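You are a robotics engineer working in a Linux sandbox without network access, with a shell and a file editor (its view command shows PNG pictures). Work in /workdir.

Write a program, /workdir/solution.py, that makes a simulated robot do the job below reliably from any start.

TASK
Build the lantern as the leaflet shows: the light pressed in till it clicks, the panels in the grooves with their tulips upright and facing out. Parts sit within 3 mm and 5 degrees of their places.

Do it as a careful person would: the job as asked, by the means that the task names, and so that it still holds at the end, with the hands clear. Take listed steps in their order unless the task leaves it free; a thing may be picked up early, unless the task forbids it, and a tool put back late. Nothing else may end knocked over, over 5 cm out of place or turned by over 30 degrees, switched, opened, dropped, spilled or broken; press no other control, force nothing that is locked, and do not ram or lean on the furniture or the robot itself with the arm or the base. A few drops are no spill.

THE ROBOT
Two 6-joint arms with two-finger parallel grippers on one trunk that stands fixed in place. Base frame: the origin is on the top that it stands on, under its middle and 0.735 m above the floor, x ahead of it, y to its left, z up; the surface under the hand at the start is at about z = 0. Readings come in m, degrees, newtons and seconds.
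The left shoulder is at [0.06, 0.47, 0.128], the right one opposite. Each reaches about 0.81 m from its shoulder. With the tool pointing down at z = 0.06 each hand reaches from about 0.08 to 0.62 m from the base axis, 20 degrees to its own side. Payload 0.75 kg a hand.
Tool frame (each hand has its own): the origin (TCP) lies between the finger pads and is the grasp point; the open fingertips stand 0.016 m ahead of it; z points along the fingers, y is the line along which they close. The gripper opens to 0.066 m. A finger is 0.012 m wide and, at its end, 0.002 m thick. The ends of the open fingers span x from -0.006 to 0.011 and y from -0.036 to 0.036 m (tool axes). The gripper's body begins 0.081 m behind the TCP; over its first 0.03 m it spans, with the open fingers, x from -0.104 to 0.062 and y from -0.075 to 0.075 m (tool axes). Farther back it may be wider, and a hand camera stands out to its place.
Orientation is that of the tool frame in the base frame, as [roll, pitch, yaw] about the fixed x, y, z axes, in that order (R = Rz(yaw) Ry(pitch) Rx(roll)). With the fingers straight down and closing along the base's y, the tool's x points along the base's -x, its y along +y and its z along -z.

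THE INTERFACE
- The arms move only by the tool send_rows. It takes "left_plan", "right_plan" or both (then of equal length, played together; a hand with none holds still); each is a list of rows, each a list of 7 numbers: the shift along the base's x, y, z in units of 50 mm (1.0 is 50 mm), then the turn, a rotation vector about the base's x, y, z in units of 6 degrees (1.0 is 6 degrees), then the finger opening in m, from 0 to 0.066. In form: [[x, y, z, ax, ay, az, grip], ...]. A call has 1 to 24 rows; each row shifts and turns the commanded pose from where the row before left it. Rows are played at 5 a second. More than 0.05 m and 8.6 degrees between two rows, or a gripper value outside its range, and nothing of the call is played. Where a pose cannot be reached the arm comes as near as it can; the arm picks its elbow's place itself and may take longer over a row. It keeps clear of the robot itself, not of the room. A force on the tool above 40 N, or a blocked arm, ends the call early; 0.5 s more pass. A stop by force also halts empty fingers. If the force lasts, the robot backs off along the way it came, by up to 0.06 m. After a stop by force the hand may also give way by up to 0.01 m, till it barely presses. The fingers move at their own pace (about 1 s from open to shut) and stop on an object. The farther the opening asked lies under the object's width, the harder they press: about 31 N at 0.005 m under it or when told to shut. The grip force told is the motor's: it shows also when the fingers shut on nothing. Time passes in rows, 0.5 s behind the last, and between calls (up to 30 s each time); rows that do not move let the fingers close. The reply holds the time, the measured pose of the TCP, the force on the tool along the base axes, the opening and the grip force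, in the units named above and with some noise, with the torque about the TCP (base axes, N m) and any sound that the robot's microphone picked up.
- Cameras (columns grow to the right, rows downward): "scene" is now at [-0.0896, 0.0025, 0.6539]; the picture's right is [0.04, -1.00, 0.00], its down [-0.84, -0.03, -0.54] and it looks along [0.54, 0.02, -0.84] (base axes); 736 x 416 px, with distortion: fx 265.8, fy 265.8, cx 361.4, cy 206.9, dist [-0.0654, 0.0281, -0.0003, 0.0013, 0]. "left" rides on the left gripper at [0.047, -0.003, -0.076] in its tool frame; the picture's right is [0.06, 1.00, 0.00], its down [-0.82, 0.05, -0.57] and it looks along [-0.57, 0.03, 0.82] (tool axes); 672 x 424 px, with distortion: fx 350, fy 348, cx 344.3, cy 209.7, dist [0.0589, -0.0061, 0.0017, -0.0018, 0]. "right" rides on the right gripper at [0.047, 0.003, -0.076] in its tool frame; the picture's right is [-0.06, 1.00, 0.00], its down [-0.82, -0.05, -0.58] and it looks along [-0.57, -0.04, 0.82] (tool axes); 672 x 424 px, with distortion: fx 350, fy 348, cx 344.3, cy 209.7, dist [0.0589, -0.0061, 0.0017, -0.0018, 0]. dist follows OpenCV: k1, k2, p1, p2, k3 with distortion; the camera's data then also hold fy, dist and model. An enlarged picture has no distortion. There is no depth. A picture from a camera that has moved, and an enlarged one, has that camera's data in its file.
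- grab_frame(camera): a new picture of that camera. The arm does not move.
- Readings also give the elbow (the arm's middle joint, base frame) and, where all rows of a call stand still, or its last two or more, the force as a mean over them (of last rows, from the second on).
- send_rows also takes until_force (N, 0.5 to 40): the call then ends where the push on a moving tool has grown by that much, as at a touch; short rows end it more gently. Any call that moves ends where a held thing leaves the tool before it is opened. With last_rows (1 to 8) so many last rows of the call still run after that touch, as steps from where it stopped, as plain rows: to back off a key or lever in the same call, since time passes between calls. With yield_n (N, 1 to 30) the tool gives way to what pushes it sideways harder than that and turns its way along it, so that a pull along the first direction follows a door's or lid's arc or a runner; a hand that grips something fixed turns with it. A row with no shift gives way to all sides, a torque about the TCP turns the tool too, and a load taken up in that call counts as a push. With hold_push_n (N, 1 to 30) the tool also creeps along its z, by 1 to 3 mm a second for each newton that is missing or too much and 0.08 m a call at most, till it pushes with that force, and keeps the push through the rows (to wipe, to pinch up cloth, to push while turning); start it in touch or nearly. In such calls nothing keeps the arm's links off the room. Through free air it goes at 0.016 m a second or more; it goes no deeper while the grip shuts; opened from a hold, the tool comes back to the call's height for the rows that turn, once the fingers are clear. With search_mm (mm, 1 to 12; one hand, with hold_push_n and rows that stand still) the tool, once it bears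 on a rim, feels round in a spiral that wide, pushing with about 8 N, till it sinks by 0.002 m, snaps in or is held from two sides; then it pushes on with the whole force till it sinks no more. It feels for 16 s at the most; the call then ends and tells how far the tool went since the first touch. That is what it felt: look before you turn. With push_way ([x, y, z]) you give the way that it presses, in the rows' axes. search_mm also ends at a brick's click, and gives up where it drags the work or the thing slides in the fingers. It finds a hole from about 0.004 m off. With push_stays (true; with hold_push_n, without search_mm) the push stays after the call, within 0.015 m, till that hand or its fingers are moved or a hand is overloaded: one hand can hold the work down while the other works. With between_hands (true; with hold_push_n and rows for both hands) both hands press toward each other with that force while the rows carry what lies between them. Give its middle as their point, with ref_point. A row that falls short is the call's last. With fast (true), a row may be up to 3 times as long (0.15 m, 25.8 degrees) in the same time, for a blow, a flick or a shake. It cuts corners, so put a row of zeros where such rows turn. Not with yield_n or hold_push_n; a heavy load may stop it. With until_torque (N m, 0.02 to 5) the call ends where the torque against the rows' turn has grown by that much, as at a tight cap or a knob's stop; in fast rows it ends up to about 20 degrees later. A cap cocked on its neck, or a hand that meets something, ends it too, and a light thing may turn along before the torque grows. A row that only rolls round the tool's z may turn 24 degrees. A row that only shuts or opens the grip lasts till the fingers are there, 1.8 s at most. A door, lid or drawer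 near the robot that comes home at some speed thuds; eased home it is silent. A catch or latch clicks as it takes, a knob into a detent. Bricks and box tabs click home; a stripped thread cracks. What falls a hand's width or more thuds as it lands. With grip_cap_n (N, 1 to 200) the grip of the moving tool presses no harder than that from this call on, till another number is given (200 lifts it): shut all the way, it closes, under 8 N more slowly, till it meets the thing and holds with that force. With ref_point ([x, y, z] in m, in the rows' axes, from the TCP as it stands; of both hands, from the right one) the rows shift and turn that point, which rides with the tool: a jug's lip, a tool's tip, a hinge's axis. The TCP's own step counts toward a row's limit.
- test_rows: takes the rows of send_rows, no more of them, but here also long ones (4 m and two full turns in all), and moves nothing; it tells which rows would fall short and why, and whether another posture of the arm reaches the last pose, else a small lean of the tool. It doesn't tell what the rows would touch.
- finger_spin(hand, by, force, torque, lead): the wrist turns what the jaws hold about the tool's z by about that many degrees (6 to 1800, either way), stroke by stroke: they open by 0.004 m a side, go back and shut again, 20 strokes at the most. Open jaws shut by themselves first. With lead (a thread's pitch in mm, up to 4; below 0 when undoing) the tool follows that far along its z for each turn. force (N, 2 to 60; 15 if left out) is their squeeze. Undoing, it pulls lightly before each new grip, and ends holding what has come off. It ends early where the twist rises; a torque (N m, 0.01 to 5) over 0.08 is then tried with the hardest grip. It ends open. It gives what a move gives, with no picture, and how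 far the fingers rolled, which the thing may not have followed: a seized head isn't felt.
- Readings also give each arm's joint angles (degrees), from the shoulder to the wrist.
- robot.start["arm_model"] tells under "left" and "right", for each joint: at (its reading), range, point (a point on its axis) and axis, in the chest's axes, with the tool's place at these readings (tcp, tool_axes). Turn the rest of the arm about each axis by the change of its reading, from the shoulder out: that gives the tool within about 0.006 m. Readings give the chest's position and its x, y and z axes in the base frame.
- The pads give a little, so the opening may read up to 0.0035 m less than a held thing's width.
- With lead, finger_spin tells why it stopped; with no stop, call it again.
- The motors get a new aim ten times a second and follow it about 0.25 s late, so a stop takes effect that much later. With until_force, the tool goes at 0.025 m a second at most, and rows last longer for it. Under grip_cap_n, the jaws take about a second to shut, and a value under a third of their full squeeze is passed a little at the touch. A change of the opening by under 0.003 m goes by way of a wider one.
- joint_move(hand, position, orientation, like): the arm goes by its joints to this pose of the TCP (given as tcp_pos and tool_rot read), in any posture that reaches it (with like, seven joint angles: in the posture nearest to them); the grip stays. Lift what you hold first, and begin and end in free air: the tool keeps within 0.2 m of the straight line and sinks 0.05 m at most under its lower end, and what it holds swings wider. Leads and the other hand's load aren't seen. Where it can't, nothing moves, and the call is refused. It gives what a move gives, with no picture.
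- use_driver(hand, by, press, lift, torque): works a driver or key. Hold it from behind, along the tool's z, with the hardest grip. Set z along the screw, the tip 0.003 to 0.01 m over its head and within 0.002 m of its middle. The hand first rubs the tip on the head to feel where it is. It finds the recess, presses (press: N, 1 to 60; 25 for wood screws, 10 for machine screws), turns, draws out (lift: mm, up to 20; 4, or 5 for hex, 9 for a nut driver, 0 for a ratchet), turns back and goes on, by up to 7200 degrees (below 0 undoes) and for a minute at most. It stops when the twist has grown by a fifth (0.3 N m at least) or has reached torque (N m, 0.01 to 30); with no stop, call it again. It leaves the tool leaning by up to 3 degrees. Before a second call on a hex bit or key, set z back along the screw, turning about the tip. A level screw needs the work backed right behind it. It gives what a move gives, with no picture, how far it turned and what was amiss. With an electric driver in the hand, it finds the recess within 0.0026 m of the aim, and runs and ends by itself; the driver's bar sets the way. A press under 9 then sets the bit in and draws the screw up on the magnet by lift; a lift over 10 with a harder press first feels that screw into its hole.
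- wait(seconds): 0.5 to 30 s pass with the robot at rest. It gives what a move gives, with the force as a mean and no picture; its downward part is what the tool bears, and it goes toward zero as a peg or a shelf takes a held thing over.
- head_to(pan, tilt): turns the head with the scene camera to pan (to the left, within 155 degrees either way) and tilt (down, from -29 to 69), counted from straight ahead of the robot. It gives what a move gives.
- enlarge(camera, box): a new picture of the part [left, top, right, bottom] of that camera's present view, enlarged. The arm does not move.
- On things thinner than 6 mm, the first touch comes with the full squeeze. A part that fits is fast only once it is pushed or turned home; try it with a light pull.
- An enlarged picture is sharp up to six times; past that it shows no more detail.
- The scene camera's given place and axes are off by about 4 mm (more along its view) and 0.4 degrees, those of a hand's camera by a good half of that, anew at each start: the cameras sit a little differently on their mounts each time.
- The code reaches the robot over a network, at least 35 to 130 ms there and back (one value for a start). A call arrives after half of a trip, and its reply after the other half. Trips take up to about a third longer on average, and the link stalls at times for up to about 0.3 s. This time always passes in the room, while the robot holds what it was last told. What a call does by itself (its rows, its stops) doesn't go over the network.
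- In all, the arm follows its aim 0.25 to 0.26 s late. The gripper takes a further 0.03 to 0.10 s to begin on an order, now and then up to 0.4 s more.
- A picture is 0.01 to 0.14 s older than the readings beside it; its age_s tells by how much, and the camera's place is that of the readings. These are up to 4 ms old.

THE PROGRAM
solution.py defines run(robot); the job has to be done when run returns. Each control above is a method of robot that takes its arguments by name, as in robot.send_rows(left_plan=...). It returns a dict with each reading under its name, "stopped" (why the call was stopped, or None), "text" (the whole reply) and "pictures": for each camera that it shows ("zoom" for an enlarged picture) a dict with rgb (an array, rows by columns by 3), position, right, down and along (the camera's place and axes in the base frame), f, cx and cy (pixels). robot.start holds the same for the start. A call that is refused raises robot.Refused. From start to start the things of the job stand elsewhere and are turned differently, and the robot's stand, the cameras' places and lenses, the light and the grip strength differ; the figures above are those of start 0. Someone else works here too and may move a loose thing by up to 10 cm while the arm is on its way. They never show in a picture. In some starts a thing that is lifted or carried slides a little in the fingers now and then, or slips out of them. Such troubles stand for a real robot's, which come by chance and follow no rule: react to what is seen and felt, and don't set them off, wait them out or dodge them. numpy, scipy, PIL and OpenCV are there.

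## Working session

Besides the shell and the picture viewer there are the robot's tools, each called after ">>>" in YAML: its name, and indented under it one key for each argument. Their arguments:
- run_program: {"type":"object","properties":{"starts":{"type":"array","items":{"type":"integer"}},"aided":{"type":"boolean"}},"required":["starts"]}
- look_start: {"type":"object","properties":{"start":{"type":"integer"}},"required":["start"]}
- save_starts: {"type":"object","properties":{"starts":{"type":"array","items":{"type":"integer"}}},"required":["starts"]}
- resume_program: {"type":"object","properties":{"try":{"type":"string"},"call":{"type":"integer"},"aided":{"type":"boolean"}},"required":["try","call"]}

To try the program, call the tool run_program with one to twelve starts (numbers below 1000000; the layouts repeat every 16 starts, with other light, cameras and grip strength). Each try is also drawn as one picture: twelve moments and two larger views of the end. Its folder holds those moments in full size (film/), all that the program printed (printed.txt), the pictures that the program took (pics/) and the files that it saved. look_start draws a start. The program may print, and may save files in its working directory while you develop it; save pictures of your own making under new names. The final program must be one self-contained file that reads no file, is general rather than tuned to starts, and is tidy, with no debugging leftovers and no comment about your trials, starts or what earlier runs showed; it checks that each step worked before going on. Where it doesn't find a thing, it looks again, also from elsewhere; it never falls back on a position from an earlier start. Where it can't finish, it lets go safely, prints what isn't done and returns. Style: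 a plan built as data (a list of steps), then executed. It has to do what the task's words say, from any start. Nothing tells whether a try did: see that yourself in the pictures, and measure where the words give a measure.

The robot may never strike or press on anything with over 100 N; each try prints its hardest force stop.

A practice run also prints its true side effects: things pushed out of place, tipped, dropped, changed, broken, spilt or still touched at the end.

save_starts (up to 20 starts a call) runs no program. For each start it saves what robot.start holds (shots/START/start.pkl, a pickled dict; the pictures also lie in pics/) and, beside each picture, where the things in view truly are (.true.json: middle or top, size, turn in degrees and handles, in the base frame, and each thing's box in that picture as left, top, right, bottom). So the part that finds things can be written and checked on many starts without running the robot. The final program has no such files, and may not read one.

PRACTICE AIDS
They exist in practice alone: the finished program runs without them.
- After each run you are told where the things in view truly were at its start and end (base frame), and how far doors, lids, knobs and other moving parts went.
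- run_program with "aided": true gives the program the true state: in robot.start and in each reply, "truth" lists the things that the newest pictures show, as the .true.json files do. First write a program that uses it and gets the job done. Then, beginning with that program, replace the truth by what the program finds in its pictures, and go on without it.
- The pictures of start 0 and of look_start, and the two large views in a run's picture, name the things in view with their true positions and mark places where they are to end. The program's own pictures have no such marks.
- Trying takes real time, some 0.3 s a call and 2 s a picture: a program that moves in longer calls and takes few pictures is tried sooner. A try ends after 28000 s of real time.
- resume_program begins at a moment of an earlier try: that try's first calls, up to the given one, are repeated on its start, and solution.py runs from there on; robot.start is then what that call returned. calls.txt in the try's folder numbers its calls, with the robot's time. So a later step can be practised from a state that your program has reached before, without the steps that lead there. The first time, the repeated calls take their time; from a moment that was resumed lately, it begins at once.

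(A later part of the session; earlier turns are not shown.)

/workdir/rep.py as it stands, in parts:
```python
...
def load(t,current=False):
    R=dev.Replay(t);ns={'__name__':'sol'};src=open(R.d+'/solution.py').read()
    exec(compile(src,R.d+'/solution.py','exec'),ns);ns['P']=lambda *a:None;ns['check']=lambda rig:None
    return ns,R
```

```bash
cd /workdir && cat src/h_plan.py src/y_main.py; grep "permit" runs/031_start145/out.txt | cut -c1-100 | head -30
```

```text
# ---------------------------------------------------------------- choosing grips
class Handling:
    """How a kind of part is handled (mm): its grips, each a cost and a tool pose in the part's axes; its width in
    the fingers; their opening on the way in and out; the height of the end that goes in first (tip); and the
    leeway with which that end has to be aimed (mm, degrees)."""

    def __init__(self, grips, width, opening, tip, leeway):
        self.grips, self.width, self.opening = grips, width * MM, opening * MM
        self.tip, self.leeway = UP * tip * MM, leeway

    def fills(self, opening):
        """Whether shut fingers that stand this far apart have such a part between them."""
        return max(0.8 * MM, self.width - 5 * MM) < opening < self.width + 2.5 * MM


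def grip_at(point, heading, tilt, roll, depth=0.0, aside=0.0):
    """The tool pose that has the point (mm) between the middles of the pads, depth (mm) nearer the tips than the
    TCP and aside (mm) nearer one finger."""
    return hand_pose(np.array(point) * MM, heading, tilt, roll) @ pose(np.array([-3, aside, -depth]) * MM)


ROUND, QUARTERS, ROLLS = range(0, 360, 15), (0, 90, 180, 270), (0, 180)
HANDLING = {
    "light": Handling([(tilt / 15 + abs(aside) / 3, grip_at((0, 0, 13), heading, tilt, roll, 12, aside))
                       for heading in range(0, 360, 5) for tilt in (0, 7, 12, 17, 23, 31, 42)
                       for roll in ROLLS[:1 + (tilt > 0)] for aside in (0, -3.5, 3.5)],
                      50, 66, 0, (0.7, 0.7, 2, 1, 1, 3)),
    "post": Handling([(abs(tilt - 50) / 15 + (height - 70) / 25 + (depth - 5) / 3,
                       grip_at((0, 0, height), heading, tilt, roll, depth))
                      for heading in QUARTERS for tilt in (30, 40, 45, 50, 55, 60, 70, 80, 90)
                      for height in (70, 85, 100, 115) for roll in ROLLS for depth in (5, 12)],
                     20, 40, -TENON, (0.7, 0.7, 2, 0.8, 0.8, 1)),
    "panel": Handling([(tilt / 25 + abs(along) / 40,
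                        grip_at((0, along * np.sign(heading), PANEL_HEIGHT - 14), heading, tilt, roll, 6))
                       for heading in (90, -90) for tilt in (0, 10, 20, 30, 35, 40, 45, 50) for along in (0, 12, 22)
                       for roll in ROLLS], 3, 22, 0, (0.7, 0.7, 2, 0.7, 0.7, 0.4)),
    "frame": Handling([(tilt / 30 + (depth - 6) / 4,
                        pose(yaw=side) @ grip_at((0, (WINDOW + 70) / 2, FRAME_THICK / 2), heading, tilt, roll, depth))
                       for side in QUARTERS for heading in (0, 180) for tilt in (0, 10, 20, 30, 40, 50)
                       for roll in ROLLS for depth in (6, 14.5)],
                      70 - WINDOW, 44, 0, (0.7, 0.7, 2, 0.6, 0.6, 0.4)),
    "lid": Handling([(tilt / 20, grip_at((0, 0, LID_THICK + 17), heading, tilt, roll, 8))
                     for heading in ROUND for tilt, roll in ((0, 0), (15, 0), (15, 180), (30, 0), (45, 0))],
                    21, 42, -LID_PLUG, (0.7, 0.7, 2, 1, 1, 0.6)),
}
OVER = 0.022  # how far a part is held over the mouth of its seat
BACK = 0.04  # how far the open hand comes in, and leaves, along its fingers


class Seat:
    """A place for a part: the poses, in the axes of a base, that all make it, and how deep the part sinks into it."""

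    def __init__(self, base, places, depth):
        self.base, self.places, self.depth = base, places, depth


class Move:
    """One way to take a part from its origin to a seat: the arm, its grip, and the postures at both ends."""

    def __init__(self, cost, part, origin, seat, arm, grip):
        self.cost, self.part, self.origin, self.seat = cost, part, origin, seat
        self.arm, self.grip, self.start, self.end = arm, grip, None, None

    def __lt__(self, other):
        return self.cost < other.cost


def backed(tool, far=BACK):
    return tool @ pose((0, 0, -far))


def lift_from(depth):
    return max(0.028, depth + 0.016)


def cramp(room):
    """The cost of having only this much room."""
    return (0.012 / room - 1) * 1.2 if room > 1.5 * MM else np.inf


class Planner(Watcher):
    """Finds grips with which an arm can take a part and put it down without touching anything else."""

    def __init__(self, robot):
        super().__init__(robot)
        self.tried = []  # the moves that have been begun

    @staticmethod
    def posture(arm, tool, rise, margin=4):
        """The posture for a tool pose and its strain, if the arm can also hold that pose raised by `rise`."""
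        ends = [arm.joints_for(where, np.array([0, 0, 90, 0, 60, 0])) if arm.chain.postures(where, 0) else None
                for where in (tool, raised(tool, rise))]
        if any(joints is None or arm.chain.spare(joints) < margin or joints[4] < 8 + margin for joints in ends):
            return None, np.inf
        return ends[0], max(8 / max(arm.chain.spare(q), 1) + (18 / q[4]) ** 2 + (q[3] / 90) ** 2 + (q[5] / 150) ** 2
                            for q in ends)

    def room(self, arm, part, joints, rise):
        """The clearance of a hand that comes in open to the posture, and of the shut hand above it."""
        handling, tool = HANDLING[part.name], arm.tool_at(joints)
        inward, upward = arm.line(joints, backed(tool)), arm.line(joints, raised(tool, rise))
        if inward is None or upward is None:
            return -1.0
        return min(self.clearance(arm, [joints, *inward], handling.opening, spare=[part], enough=0.012, alone=True),
                   self.clearance(arm, upward, handling.width, spare=[part], enough=0.012, alone=True))

    def sunk(self, part):
        """How far the part has to rise to be free of all that it stands in."""
        skin = apply(part.where, part.shape.skin)
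        others = [body for body in self.things if body is not part and distance(skin, body).min() < 0.03]
        return next((rise for rise in np.arange(0, 0.15, 0.002)
                     if all(distance(skin + UP * (rise + 0.006), body).min() > 0.005 for body in others)), 0.15)

    def costs(self, move):
        """Works out a move, yielding what each finding adds to its cost; the quick ones come first."""
        arm, part, seat = move.arm, move.part, move.seat
        lift, lower = lift_from(move.origin.depth), seat.depth + OVER
        move.start, strain = self.posture(arm, part.where @ move.grip, lift)
        yield 0.5 * strain
        yield sum(np.abs(old.start - move.start).max() < 8 for old in self.tried if (old.part, old.arm) == (part, arm))
        ends = sorted((self.posture(arm, seat.base.where @ place @ move.grip, lower) for place in seat.places),
                      key=lambda end: end[1])
        yield ends[0][1]
        skin = hand_shape(HANDLING[part.name].opening).skin
        yield 0 if distance(apply(part.where @ move.grip, skin[skin[:, 2] < -0.06]), part).min() > 0.008 else np.inf
        yield cramp(self.room(arm, part, move.start, lift))
        cost, move.end = min(((strain + cramp(self.room(arm, part, end, lower)), end) for end, strain in ends[:3]
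                              if end is not None), key=lambda option: option[0])
        yield cost - ends[0][1]
        yield 0 if arm.permits(move.start) else np.inf

    def best_move(self, parts, seat):
        """The cheapest move of any of the parts from where it is to the seat, or None."""
        moves = []
        for part in parts:
            places = [part.where @ pose(yaw=yaw) for yaw in LOOKALIKES.get(part.name, [0])]
            origin = Seat(Body("table", where=pose()), places, self.sunk(part))
            moves += [Move(cost, part, origin, seat, arm, grip)
                      for arm in self.arms for cost, grip in HANDLING[part.name].grips]
        findings = {move: self.costs(move) for move in moves}
        heapq.heapify(moves)
        while moves and moves[0].cost < np.inf:
            move = heapq.heappop(moves)
            more = next(findings[move], None)
            if more is None:
                return move
            move.cost += more
            heapq.heappush(moves, move)
        return None

# ---------------------------------------------------------------- the job
def plan():
    """The leaflet's steps, each a title, an action and its arguments. Posts and panels begin with the place that is
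    farthest from their rack. Where one grip won't do, a post is first stood in its hole any way round, and the left
    panel changes hands in the far grooves."""
    posts = {"far right": 90, "near right": 0, "far left": 180, "near left": 270}
    panels = {"left": 270, "far": 180, "near": 0, "right": 90}
    recess = Spot((0, 0, -CATCH_DEPTH), CATCH_DEPTH, turns=ROUND[::3])
    hole = functools.partial(Spot, (-CORNER, -CORNER, 0), TENON)
    grooves = functools.partial(Spot, (-CORNER, 0, 0), POST)
    handovers = {"left": grooves(panels["far"])}
    return [("find the parts", Builder.survey),
            ("lay the light in its recess", Builder.fit, "light", recess),
            ("press the light in", Builder.press, "light", Spot((0, 0, -RECESS_DEPTH), RECESS_DEPTH)),
            *[(f"stand the {where} post", Builder.fit, "post", hole(side), hole(side, QUARTERS))
              for where, side in posts.items()],
            *[(f"slide in the {where} panel", Builder.fit, "panel", grooves(side), handovers.get(where))
              for where, side in panels.items()],
            ("set the frame on the pegs", Builder.fit, "frame", Spot((0, 0, POST), PEG, turns=QUARTERS)),
            ("put the lid on", Builder.fit, "lid", Spot((0, 0, POST + FRAME_THICK), LID_PLUG, turns=QUARTERS)),
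            ("check the lantern", Builder.inspect)]


def carry_out(builder, title, action, *arguments):
    """Does one step, trying again after a mishap; tells whether it is done."""
    for attempt in range(6):
        try:
            if attempt:
                builder.recover()
            action(builder, *arguments)
            return True
        except Exception as trouble:
            print(f"{title}: {trouble}")
            P('TROUBLE',builder.robot.n,title,trouble if isinstance(trouble,Trouble) else traceback.format_exc()[-600:])
    return False


def run(robot):
    builder, steps = Builder(robot), plan()
    while steps and carry_out(builder, *steps[0]):
        steps.pop(0)
    if steps:
        builder.give_up()
        print("Not done:", "; ".join(step[0] for step in steps))
    else:
        print("The lantern is built.")
   permit False [ 34. -24. 155.  15.  54.  59.] 7.79
   permit False [  35.  -27.  156.   15.   54. -115.] 7.94
   permit False [ 33. -25. 156.  15.  54.  63.] 7.43
   permit False [ 33. -26. 157.  16.  53.  67.] 6.72
   permit False [  35.  -27.  157.   15.   53. -110.] 6.59
   permit False [ 29. -21. 154.  18.  57.  47.] 7.6
   permit False [ 34. -24. 155.  15.  54.  59.] 8.96
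   permit False [ 33. -25. 155.  15.  54.  63.] 8.97
   permit False [  35.  -27.  156.   15.   53. -110.] 9.15
   permit False [ 33. -26. 156.  16.  53.  67.] 8.98
   permit False [  30.  -23.  155.   19.   57. -128.] 7.42
   permit False [  36.  -26.  156.   15.   54. -114.] 9.14
   permit False [ 28. -22. 155.  19.  57.  50.] 6.91
   permit False [  36.  -26.  156.   15.   55. -119.] 5.22
   permit False [  29.  -24.  156.   20.   56. -124.] 7.12
   permit False [  28.  -26.  157.   20.   55. -120.] 6.71
   permit False [ 27. -23. 155.  20.  56.  54.] 6.51
   permit False [ 26. -24. 156.  21.  55.  58.] 6.34
   permit False [  35.  -28.  157.   16.   53. -106.] 6.99
   permit False [ 33. -27. 157.  16.  52.  72.] 6.94
   permit False [ 34. -24. 155.  14.  55.  54.] 6.37
   permit False [ 34. -24. 155.  14.  55.  55.] 4.1
   permit False [ 33. -25. 156.  15.  55.  58.] 5.89
   permit False [  31.  -22.  154.   18.   58. -131.] 5.24
   permit False [ 25. -15. 151.  21.  61.  36.] 7.7
   permit False [ 29. -20. 153.  18.  57.  47.] 8.36
   permit False [  29.  -25.  156.   21.   55. -120.] 8.64
   permit False [ 28. -21. 154.  19.  56.  51.] 8.38
   permit False [ 28. -22. 155.  20.  56.  54.] 8.39
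   permit False [ 35. -23. 154.  13.  56.  47.] 5.6
```

```bash
cd /workdir && cat src/i_work.py
```

```text
# ---------------------------------------------------------------- handling the parts
class Spot:
    """A place in the lantern (mm, degrees): a position that is then turned about the middle to its side, how deep
    the part sinks into it, and the turns of the part that all fit."""

    def __init__(self, position, depth, side=0, turns=(0,)):
        self.places = [pose(yaw=side) @ pose(np.array(position) * MM, yaw=yaw) for yaw in turns]
        self.depth = depth * MM


class Builder(Planner):
    """Takes the parts and fits them."""

    def __init__(self, robot):
        super().__init__(robot)
        self.move = None  # the move that is under way

    def seat(self, spot):
        return Seat(self.thing("plinth"), spot.places, spot.depth)

    def loose(self, name):
        return [body for body in self.things if body.name == name and body not in self.fitted]

    @staticmethod
    def sits(part, seat):
        """The place of the seat in which the part was last seen, or None."""
        for place in seat.places:
            off = gap(seat.base.where @ place, part.where)
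            if norm(off[:3]) < 2.7 and norm(off[3:5] if part.name == "light" else off[3:]) < 4.5:
                return place
        return None

    def guides(self, part, goal):
        """The fitted parts that guide this one into its place."""
        name, reach = {"panel": ("post", 0.07), "frame": ("post", 0.1), "lid": ("frame", 0.02)}.get(part.name, ("", 0))
        return [other for other in self.fitted if other.name == name and norm(other.where[:2, 3] - goal[:2, 3]) < reach]

    def guided(self, part, base, place):
        """The place as the guiding parts offer it, where they truly stand."""
        guides = self.guides(part, base.where @ place)
        if not guides:
            return base.where @ place
        plinth = self.thing("plinth").where
        marks = np.array([(0, 0, POST)] if len(guides) > 1 else [(*corner, 0) for corner in square(WINDOW)]) * MM
        meant = np.vstack([apply(plinth @ self.fitted[guide], marks) for guide in guides]) @ [1, 1j, 0]
        seen = np.vstack([apply(guide.where, marks) for guide in guides]) @ [1, 1j, 0]
        shift, yaw = (seen.mean() - meant.mean()) / MM, np.angle(np.vdot(meant - meant.mean(), seen), deg=True)
        return nudged(base.where @ place, [shift.real, shift.imag, 0, 0, 0, yaw])

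    def choose(self, name, spot, via):
        """The best move of a loose part to the spot or, where that is out of easy reach, to the spot `via`."""
        parts = self.loose(name)
        move = self.best_move(parts, self.seat(spot))
        if via and (move is None or move.cost > 6) and all(self.sits(part, self.seat(via)) is None for part in parts):
            move = self.best_move(parts, self.seat(via)) or move
        if move is None:
            raise Trouble(f"no arm can bring a {name} to its place")
        return move

    def take(self, move):
        """Grips the part and lifts it clear."""
        arm, part, handling = move.arm, move.part, HANDLING[move.part.name]
        P('take',part.name,move.arm.side,move.cost,move.start.round(),move.end.round())
        self.move, before = move, part.where
        self.tried.append(move)
        self.park(self.other(arm))
        self.travel(arm, arm.path_to(backed(arm.tool_at(move.start)), start=move.start)[-1], handling.opening)
        part.doubt = part.doubt + self.play_of(part, 0.7)
        if self.observe([part], [arm])[0] < SEEN or norm(gap(before, part.where)) > 8:
            raise Trouble(f"the {part.name} is no longer where it was")
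        target = part.where @ move.grip
        arm.move(backed(target, 0.025))
        arm.move(target, 0.008)
        if arm.trim(target) > 4 * MM:
            raise Trouble(f"the hand does not get round the {part.name}")
        arm.set_grip(0.0)
        if not handling.fills(arm.opening):
            raise Trouble(f"the fingers missed the {part.name}")
        arm.load, arm.hold = part, inverse(arm.tool) @ part.where
        level = part.where[2, 3] + lift_from(move.origin.depth)
        for _ in range(3):
            arm.move(raised(arm.tool, level - part.where[2, 3]), 0.005)
            self.check_load(arm)
            if part.where[2, 3] > level - 0.01:
                self.travel(arm, self.hoisted(arm, arm.joints))
                return
        raise Trouble(f"the {part.name} does not come free")

    def check_load(self, arm, watchers=(), guides=(), focus=None, play=1.5):
        """Finds how the part truly sits in the hand."""
        before, arm.load.doubt = arm.load.where, self.play_of(arm.load, play)
        for guide in guides:
            guide.doubt = doubt_of(0.4, tilt=0.4)
        looks = (self.observe([arm.load, *guides], [arm, *watchers], points)[0] > SEEN for points in (focus, None))
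        if not HANDLING[arm.load.name].fills(arm.opening) or not any(looks):
            raise Trouble(f"the {arm.load.name} is not in the hand as it should be")
        if norm(gap(before, arm.load.where)[3:]) > 12:
            raise Trouble(f"the {arm.load.name} has turned in the fingers")

    def post_watcher(self, worker, points, postures):
        """Takes the idle hand to where its camera sees the points, out of the worker's way; returns it in a list."""
        arm, middle = self.other(worker), points.mean(0)
        busy = [body for joints in postures for body in worker.bodies(joints)]
        self.fixtures += busy
        places = self.standpoints(arm, middle, (0.22, 0.27, 0.32), (0, -30, 30, -55, 55), (35, 50, 20))
        places, head = list(itertools.islice(places, 14)), self.head.where[:3, 3]
        del self.fixtures[-len(busy):]

        def cost(joints):
            eye = arm.eye_at(joints)
            blind = covered(points, eye, busy[:5] + self.things) + covered(points, head, arm.bodies(joints))
            alike = unit(eye - middle) @ unit(head - middle)
            return 2 * blind + 2 * norm(eye - middle) + alike ** 2 + (joints[3] / 110) ** 2

        return [arm] if self.try_travel(arm, sorted(places, key=cost)[:3]) else []

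    def reachable(self, arm, seat):
        """The place of the seat that the arm best reaches with the part as it holds it, and its posture there."""
        options = []
        for place in seat.places:
            joints, strain = self.posture(arm, seat.base.where @ place @ inverse(arm.hold), seat.depth + OVER, 0)
            if joints is not None:
                options.append((strain + 0.01 * norm(joints - self.move.end), place, joints))
        return next(((place, joints) for _, place, joints in sorted(options, key=lambda option: option[0])
                     if self.room(arm, arm.load, joints, seat.depth + OVER) > -1 * MM), (None, None))

    def put(self, arm, seats):
        """Carries the part to the first of the seats that the arm reaches, leads it in and lets go."""
        part, handling = arm.load, HANDLING[arm.load.name]
        for seat in seats:
            place, end = self.reachable(arm, seat)
            if place is not None:
                break
        else:
            raise Trouble(f"the {part.name} can't be held over its place")
        goal = seat.base.where @ place
        self.travel(arm, self.hoisted(arm, arm.path_to(raised(arm.tool_at(end), seat.depth + OVER), start=end)[-1]))
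        corners = part.shape.corners()
        rim = apply(raised(goal, seat.depth), corners * [1, 1, 0] + handling.tip)
        rim += (rim - rim.mean(0)) * 0.01 / np.abs(corners[:, :2]).max()
        rim += np.where(corners[:, 2:] > 0.005, 0.012, 0.002) * UP
        watchers = self.post_watcher(arm, rim, [arm.joints, end])
        guides, focus = self.guides(part, goal), np.vstack([around(point, 0.022) for point in rim])
        if not self.track(self.thing("plinth")):
            raise Trouble("the plinth is no longer where it was")
        self.check_load(arm, watchers, guides, np.vstack([focus, extent(part)]), 2.5)
        self.enter(arm, seat, place, lambda: self.check_load(arm, watchers, guides, focus, 0.8))
        self.push_home(arm, seat, place)
        self.let_go(arm)
        part.where, part.doubt = seat.base.where @ place, self.play_of(part, 0.5) + doubt_of(0, 2)
        if self.observe([part], [arm, *watchers])[0] < SEEN:
            raise Trouble(f"the {part.name} does not sit in its place")
        P('  DONE',gap(seat.base.where@place,part.where).round(1),self.heard)

    @staticmethod
    def heights(part, goal):
        """How high the corners of the part's tip are over their places."""
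        corners = part.shape.corners() * [1, 1, 0] + HANDLING[part.name].tip
        return (apply(part.where, corners) - apply(goal, corners))[:, 2]

    def enter(self, arm, seat, place, look):
        """Gets the tip of the held part into the seat's mouth, lifting it off and aiming anew after each miss."""
        part, handling, bias = arm.load, HANDLING[arm.load.name], np.zeros(3)

        def mouth():
            return raised(self.guided(part, seat.base, place), seat.depth)

        for _ in range(8):
            landing = arm.path_to(shifted(mouth(), -bias) @ inverse(arm.hold))[-1]
            hover = arm.tool_at(landing + arm.swing(landing, (PEG + 3 if part.name == "panel" else 6) * MM))
            arm.move(hover, 0.006)
            arm.trim(hover, apply(arm.hold, handling.tip), handling.leeway)
            held = apply(arm.hold, handling.tip)
            look()
            if norm(apply(arm.hold, handling.tip) - held) > 2.5 * MM:
                continue
            arm.stab(shifted(mouth(), -bias) @ inverse(arm.hold), apply(arm.hold, handling.tip), 7 * MM,
                     np.multiply(handling.leeway, [0.3, 0.3, 0.3, 1, 1, 1]))
            look()
            miss = apply(part.where, handling.tip) - apply(mouth(), handling.tip)
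            P('  stab',gap(mouth()@pose(handling.tip),part.where@pose(handling.tip)).round(1),arm.force)
            if self.heights(part, mouth()).max() < -2 * MM or (seat.depth < 3 * MM and (
                    miss[2] < 1.3 * MM - seat.depth or norm(miss * [1, 1, 0.5]) < 0.7 * MM)):
                return
            bias = np.clip(bias + 0.5 * miss * [1, 1, 0], -2 * MM, 2 * MM)
        raise Trouble(f"the {part.name} does not go in")

    def push_home(self, arm, seat, place):
        """Leads the held part down till it is home or sinks no more."""
        part, stalls = arm.load, 0
        height = self.heights(part, seat.base.where @ place).mean()
        while height > 1.5 * MM and stalls < 2 and seat.depth > 3 * MM:
            aimed = max(height - 0.025, -0.001 - 0.005 * stalls)
            target = raised(self.guided(part, seat.base, place), aimed) @ inverse(arm.hold)
            arm.follow(arm.path_to(target, 0.004), touching=True)
            P('  push',aimed/MM,gap(self.guided(part,seat.base,place),part.where).round(1),arm.force)
            before, height = height, self.heights(part, seat.base.where @ place).mean()
            stalls += before - height < 1 * MM
        if height > 8 * MM:
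            raise Trouble(f"the {part.name} has jammed")

    @staticmethod
    def let_go(arm):
        """Eases the hand, opens it and takes it away from the part."""
        handling = HANDLING[arm.load.name]
        arm.follow([arm.joints], touching=True)
        arm.load = None
        arm.set_grip(handling.opening)
        arm.move(backed(arm.tool), 0.008)

    def withdraw(self, arm):
        """Takes a hand, with what it still holds, out of whatever it is close to. A part that has left the hand is
        first looked for at the nearer end of its way."""
        part = arm.load
        if part and not HANDLING[part.name].fills(arm.opening):
            ends = [seat.base.where @ place for seat in (self.move.origin, self.move.seat) for place in seat.places]
            arm.load, part.where = None, min(ends, key=lambda end: norm(gap(part.where, end)))
            part.doubt = self.play_of(part, 2.0)
        if arm.load:
            path = arm.line(arm.joints, raised(arm.tool, self.sunk(part) + 0.012), 0.005)
        else:
            if arm.grip == 0:
                arm.set_grip(min(Arm.OPEN, max(arm.opening + 0.012, HANDLING[self.move.part.name].opening)))
            path = self.clearance(arm, [arm.joints]) < 0.012 and arm.line(arm.joints, backed(arm.tool), 0.008)
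        if path:
            arm.glide(path)

    def recover(self):
        """Gets the hands clear after a mishap, and finds out where the things are now."""
        for arm in self.arms:
            self.withdraw(arm)
        for arm in sorted(self.arms, key=lambda one: one.load is not None):
            self.park(arm)
        if self.surveyed:
            self.review([part for name in HANDLING for part in self.loose(name) if not self.holder(part)])

    # the kinds of step
    def fit(self, name, spot, via=None):
        """Brings a part of this kind to the spot."""
        for _ in range(4):
            if self.move and self.move.arm.load:
                self.check_load(self.move.arm, play=3.0)
            else:
                for part in self.loose(name):
                    place = self.sits(part, self.seat(spot))
                    if place is not None:
                        self.fitted[part] = place
                        return
                self.take(self.choose(name, spot, via))
            self.put(self.move.arm, [self.move.seat, self.move.origin])
        raise Trouble(f"the {name} does not stay in its place")

    def press(self, name, spot):
        """Presses on the middle of a part that lies over the spot till it clicks in."""
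        part, seat = self.thing(name), self.seat(spot)
        if not self.track(seat.base):
            raise Trouble("the plinth is no longer where it was")
        top = apply(part.where, UP * LIGHT_HEIGHT * MM)
        options = [(arm, grip_at(top / MM, heading, tilt, 0, 16), tilt / 10)
                   for arm in self.arms for heading in ROUND for tilt in (0, 15, 30)]
        arm, tool, _ = min(options, key=lambda option: self.posture(option[0], option[1], 0.03)[1] + option[2])
        above = self.posture(arm, raised(tool, 0.02), 0)[0]
        if above is None:
            raise Trouble(f"no arm reaches the {name}")
        self.park(self.other(arm))
        self.travel(arm, above, 0.008)
        arm.move(raised(tool, 0.008))
        arm.trim(raised(tool, 0.008))
        for depth in range(8, 44, 4):
            if "snap" in self.heard or arm.force[2] > 34:
                break
            arm.follow(arm.path_to(raised(tool, -depth * MM), 0.004 if depth == 8 else 0.1), touching=True)
            P('  press',depth,gap(tool,arm.tool).round(1),arm.force,self.heard)
        arm.move(raised(tool, 0.03))
        arm.set_grip(Arm.OPEN)
        part.where, part.doubt = seat.base.where @ seat.places[0], self.play_of(part, 0.5) + doubt_of(0, 3)
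        seen = self.observe([part], [arm])[0] > SEEN and self.sits(part, seat) is not None
        home = "snap" in self.heard or self.heights(part, seat.base.where @ seat.places[0]).mean() < 1.5 * MM
        if not (seen and home):
            raise Trouble(f"the {name} has not clicked in")
        P('  DONE',gap(seat.base.where@seat.places[0],part.where).round(1),self.heard)
        self.fitted[part] = seat.places[0]

    def inspect(self):
        """Takes the hands away and checks that the parts that can be seen from outside still sit in their places."""
        for arm in self.arms:
            self.park(arm)
        plinth = self.thing("plinth")
        if not self.track(plinth):
            raise Trouble("the plinth is no longer where it was")
        for part in self.fitted:
            part.doubt = self.play_of(part, 0.4)
        for part, score in zip(self.fitted, self.observe(list(self.fitted))):
            seat = Seat(plinth, [self.fitted[part]], 0)
            if self.match.count(part) > 80 and (score < SEEN or self.sits(part, seat) is None):
                raise Trouble(f"a {part.name} is out of its place")

    def give_up(self):
        """Puts back what is still held, and takes the hands away."""
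        for arm in self.arms:
                self.withdraw(arm)
                if arm.load:
                    self.put(arm, [self.move.origin])
                if arm.load:
                    self.set_down(arm)
                self.park(arm)

    def set_down(self, arm):
        """Lowers the held part straight down till something bears it, and lets go."""
        for _ in range(30):
            before = arm.tool
            arm.follow(arm.path_to(raised(before, -0.012), 0.004), touching=True)
            if before[2, 3] - arm.tool[2, 3] < 0.004:
                break
        self.let_go(arm)
```

```bash
cd /workdir && ls runs/029_start145 runs/029_start145/film; cat runs/029_start145/printed.txt | head; grep -n "take\|TROUBLE" runs/029_start145/out.txt | head -8; for r in runs/*_start{1,17,33,49,65,81,97,113,129}; do echo $r; grep  "take light\|TROUBLE.*light" $r/out.txt 2>/dev/null| head -5; done; python3 - <<E
import json
for t in json.load(open('shots/1/pics/000_scene.true.json')) if isinstance(json.load(open('shots/1/pics/000_scene.true.json')),list) else json.load(open('shots/1/pics/000_scene.true.json')).get('things',[]): print({k:v for k,v in t.items() if k!='box'})
E
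```

```text
runs/029_start145:
calls.txt
film
film.png
log.pkl
o017.jpg
o018.jpg
o019.jpg
o028.jpg
o029.jpg
o038.jpg
o039.jpg
o043.jpg
o047.jpg
o084.jpg
o091.jpg
o092.jpg
o093.jpg
o094.jpg
o098.jpg
o099.jpg
o100.jpg
o101.jpg
o102.jpg
o103.jpg
o108.jpg
o109.jpg
o110.jpg
o111.jpg
o115.jpg
o116.jpg
o117.jpg
o121.jpg
o176.jpg
o182.jpg
o188.jpg
o192.jpg
o197.jpg
o201.jpg
o208.jpg
o209.jpg
o221.jpg
o228.jpg
o234.jpg
o239.jpg
o242.jpg
o247.jpg
o252.jpg
o259.jpg
o266.jpg
o273.jpg
o279.jpg
o282.jpg
o288.jpg
o292.jpg
o300.jpg
o307.jpg
o313.jpg
o319.jpg
o322.jpg
o329.jpg
o334.jpg
o341.jpg
o348.jpg
o355.jpg
o359.jpg
o362.jpg
o367.jpg
o372.jpg
o380.jpg
o389.jpg
o395.jpg
o400.jpg
o404.jpg
o415.jpg
o420.jpg
o433.jpg
o441.jpg
o448.jpg
o452.jpg
o456.jpg
o465.jpg
o470.jpg
o483.jpg
o492.jpg
o498.jpg
o503.jpg
o507.jpg
o513.jpg
o519.jpg
o531.jpg
o536.jpg
o542.jpg
o548.jpg
o551.jpg
o557.jpg
o562.jpg
o575.jpg
o581.jpg
o591.jpg
o597.jpg
o600.jpg
o608.jpg
o614.jpg
o627.jpg
o634.jpg
o642.jpg
o647.jpg
o650.jpg
o654.jpg
o658.jpg
o666.jpg
o674.jpg
o684.jpg
o690.jpg
o694.jpg
o699.jpg
o703.jpg
o710.jpg
o716.jpg
o717.jpg
out.txt
pics
printed.txt
solution.py
state_208.pkl
state_221.pkl
state_259.pkl
state_300.pkl
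state_341.pkl
state_380.pkl
state_47.pkl
state_483.pkl
state_531.pkl
state_575.pkl
state_627.pkl
state_666.pkl
state_710.pkl
state_717.pkl
state_86.pkl

runs/029_start145/film:
00_0s.png
01_38s.png
02_63s.png
03_127s.png
04_187s.png
05_259s.png
06_376s.png
07_465s.png
08_643s.png
09_884s.png
10_980s.png
11_1126s.png
lay the light in its recess: the right arm was stopped: stopped in row 5 (right hand): the force on the tool passed its limit at 46 N (the readings are from after the stop); the commanded pose is now the measured one
26:take light right 5.68 [ 63. -16. 149.  -9.  61. 153.] [ 67.  20.  99.  12.  46. -36.]
29:TROUBLE 86 lay the light in its recess the right arm was stopped: stopped in row 5 (right hand): the force on the tool passed its limit at 46 N (the readings are from after the stop); the commanded pose is now the measured one
54:take light right 6.14 [  47.  -19.  150.    4.   60. -171.] [ 70.  22.  95.   3.  51. -13.]
82:take post left 2.02 [ 23.   2. 131.  19.  96.  15.] [ 61.  25.  94.  59.  27. 103.]
102:take post left 1.98 [ 26. -40. 158.  48.  53. -93.] [ 75.  21.  95.  22.  28. -33.]
122:take post left 1.48 [102.  -5. 138. -52.  72. -51.] [ 82.  25.  94. -55.  68. -74.]
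142:take post left 2.16 [ 63. -15. 137.  25.  35. -46.] [ 72.   6. 112.  17.  35. -31.]
162:take panel right 1.89 [ 42.  18.  87. -12.  90. 132.] [ 61.  16.  86.  12.  60. -34.]
runs/008_start1
runs/020_start1
runs/027_start1
take light right 6.12 [ 64. -20. 152.  -8.  58. -33.] [69. 38. 68.  4. 86. 13.]
TROUBLE 97 lay the light in its recess the right arm was stopped: out of reach
take light right 5.58 [ 62. -16. 149.  -8.  62. 156.] [ 68.  19. 100.   9.  45. -29.]
runs/009_start17
runs/021_start33
take light right 2.96 [ 62. -21. 152.  -8.  57. -39.] [71. 36. 70. -0. 83. -5.]
TROUBLE 57 lay the light in its recess the hand does not get round the light
take light right 2.51 [ 63. -20. 152.  -8.  57. -38.] [70. 36. 71.  2. 83.  8.]
TROUBLE 86 lay the light in its recess the hand does not get round the light
take light right 3.28 [ 63. -21. 153.  -8.  56. -38.] [71. 36. 71. -0. 83. -5.]
runs/022_start33
runs/023_start49
take light right 5.13 [ 58. -22. 152.  -4.  56. -30.] [ 72.  34.  74.  -2.  80. -19.]
TROUBLE 111 lay the light in its recess the hand does not get round the light
take light right 5.69 [ 65. -17. 150.  -9.  59. -28.] [69. 40. 65.  5. 89. 15.]
TROUBLE 224 lay the light in its recess the right arm was stopped: stopped in row 5 (right hand): the force on the tool passed its limit at 46 N (the readings are from after the stop); the commanded pose is now the measured one
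take light right 6.61 [ 65. -16. 150.  -9.  60. -28.] [69. 40. 65.  5. 89. 14.]
runs/024_start49
runs/025_start65
take light right 6.83 [ 62. -17. 150.  -7.  61. 155.] [ 68.  21.  98.   8.  47. -27.]
TROUBLE 56 lay the light in its recess the right arm has no free way
take light right 7.83 [ 62. -17. 150.  -7.  61. 155.] [ 68.  21.  98.   8.  47. -27.]
TROUBLE 107 lay the light in its recess the right arm has no free way
take light right 8.83 [ 62. -17. 150.  -7.  61. 155.] [ 68.  21.  98.   8.  47. -27.]
runs/025_start81
take light right 7.39 [ 61. -18. 150.  -7.  61. 155.] [ 68.  20.  98.   8.  48. -27.]
runs/026_start97
take light right 5.52 [ 64. -17. 150.  -9.  62. 153.] [ 67.  20.  99.  12.  46. -36.]
runs/026_start113
take light right 5.62 [ 63. -17. 149.  -9.  62. 152.] [ 67.  20.  99.  11.  46. -35.]
TROUBLE 80 lay the light in its recess the right arm has no free way
runs/028_start129
take light right 3.18 [ 27.  50.  54.   1. 113. 146.] [70. 34. 74.  2. 79.  9.]
TROUBLE 122 lay the light in its recess the light is no longer where it was
take light right 3.87 [ 27.  48.  56.   1. 110. 156.] [69. 37. 69.  4. 85. 17.]
TROUBLE 166 lay the light in its recess the light is no longer where it was
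take light right 4.09 [ 28.  48.  56.  -0. 109. 166.] [68. 37. 70.  6. 84. 26.]
{'name': 'lantern plinth', 'centre': [0.216, -0.025, 0.014], 'size': [0.14, 0.14, 0.028], 'yaw': -90.0, 'tilt': 0, 'foot_top_z': [0.0, 0.028]}
{'name': 'grooved post', 'centre': [0.161, 0.351, 0.089], 'size': [0.02, 0.02, 0.158], 'yaw': 0.0, 'tilt': 0, 'foot_top_z': [0.01, 0.168]}
{'name': 'tulip panel', 'centre': [0.164, -0.245, 0.073], 'size': [0.098, 0.003, 0.128], 'yaw': -90.0, 'tilt': 3, 'foot_top_z': [0.009, 0.137]}
{'name': 'grooved post', 'centre': [0.161, 0.287, 0.089], 'size': [0.02, 0.02, 0.158], 'yaw': 0.0, 'tilt': 0, 'foot_top_z': [0.01, 0.168]}
{'name': 'tulip panel', 'centre': [0.234, -0.245, 0.073], 'size': [0.098, 0.003, 0.128], 'yaw': -90.0, 'tilt': 3, 'foot_top_z': [0.009, 0.137]}
{'name': 'grooved post', 'centre': [0.161, 0.223, 0.089], 'size': [0.02, 0.02, 0.158], 'yaw': -180.0, 'tilt': 0, 'foot_top_z': [0.01, 0.168]}
{'name': 'tulip panel', 'centre': [0.304, -0.245, 0.073], 'size': [0.098, 0.003, 0.128], 'yaw': -90.0, 'tilt': 3, 'foot_top_z': [0.009, 0.137]}
{'name': 'grooved post', 'centre': [0.161, 0.159, 0.089], 'size': [0.02, 0.02, 0.158], 'yaw': -90.0, 'tilt': 0, 'foot_top_z': [0.01, 0.168]}
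{'name': 'tulip panel', 'centre': [0.374, -0.245, 0.073], 'size': [0.098, 0.003, 0.128], 'yaw': -90.0, 'tilt': 3, 'foot_top_z': [0.009, 0.137]}
{'name': 'top frame', 'centre': [0.311, 0.255, 0.026], 'size': [0.14, 0.14, 0.009], 'yaw': -90.0, 'tilt': 0, 'foot_top_z': [0.021, 0.03]}
{'name': 'lantern lid', 'centre': [0.338, -0.457, 0.025], 'size': [0.096, 0.096, 0.036], 'yaw': 66.0, 'tilt': 8, 'foot_top_z': [-0.001, 0.051]}
{'name': 'puck light', 'centre': [0.149, -0.358, 0.023], 'size': [0.05, 0.05, 0.028], 'yaw': 121.0, 'tilt': 0, 'foot_top_z': [0.009, 0.037]}
{'name': 'post board', 'centre': [0.266, 0.255, 0.013], 'size': [0.27, 0.29, 0.025], 'yaw': -90.0, 'tilt': 0, 'foot_top_z': [0.0, 0.025]}
{'name': 'lantern leaflet', 'centre': [0.526, 0.065, 0.133], 'size': [0.42, 0.193, 0.265], 'yaw': -91.0, 'tilt': 0, 'foot_top_z': [0.0, 0.265]}
{'name': 'panel board', 'centre': [0.266, -0.305, 0.013], 'size': [0.27, 0.29, 0.025], 'yaw': -90.0, 'tilt': 0, 'foot_top_z': [0.0, 0.025]}
```

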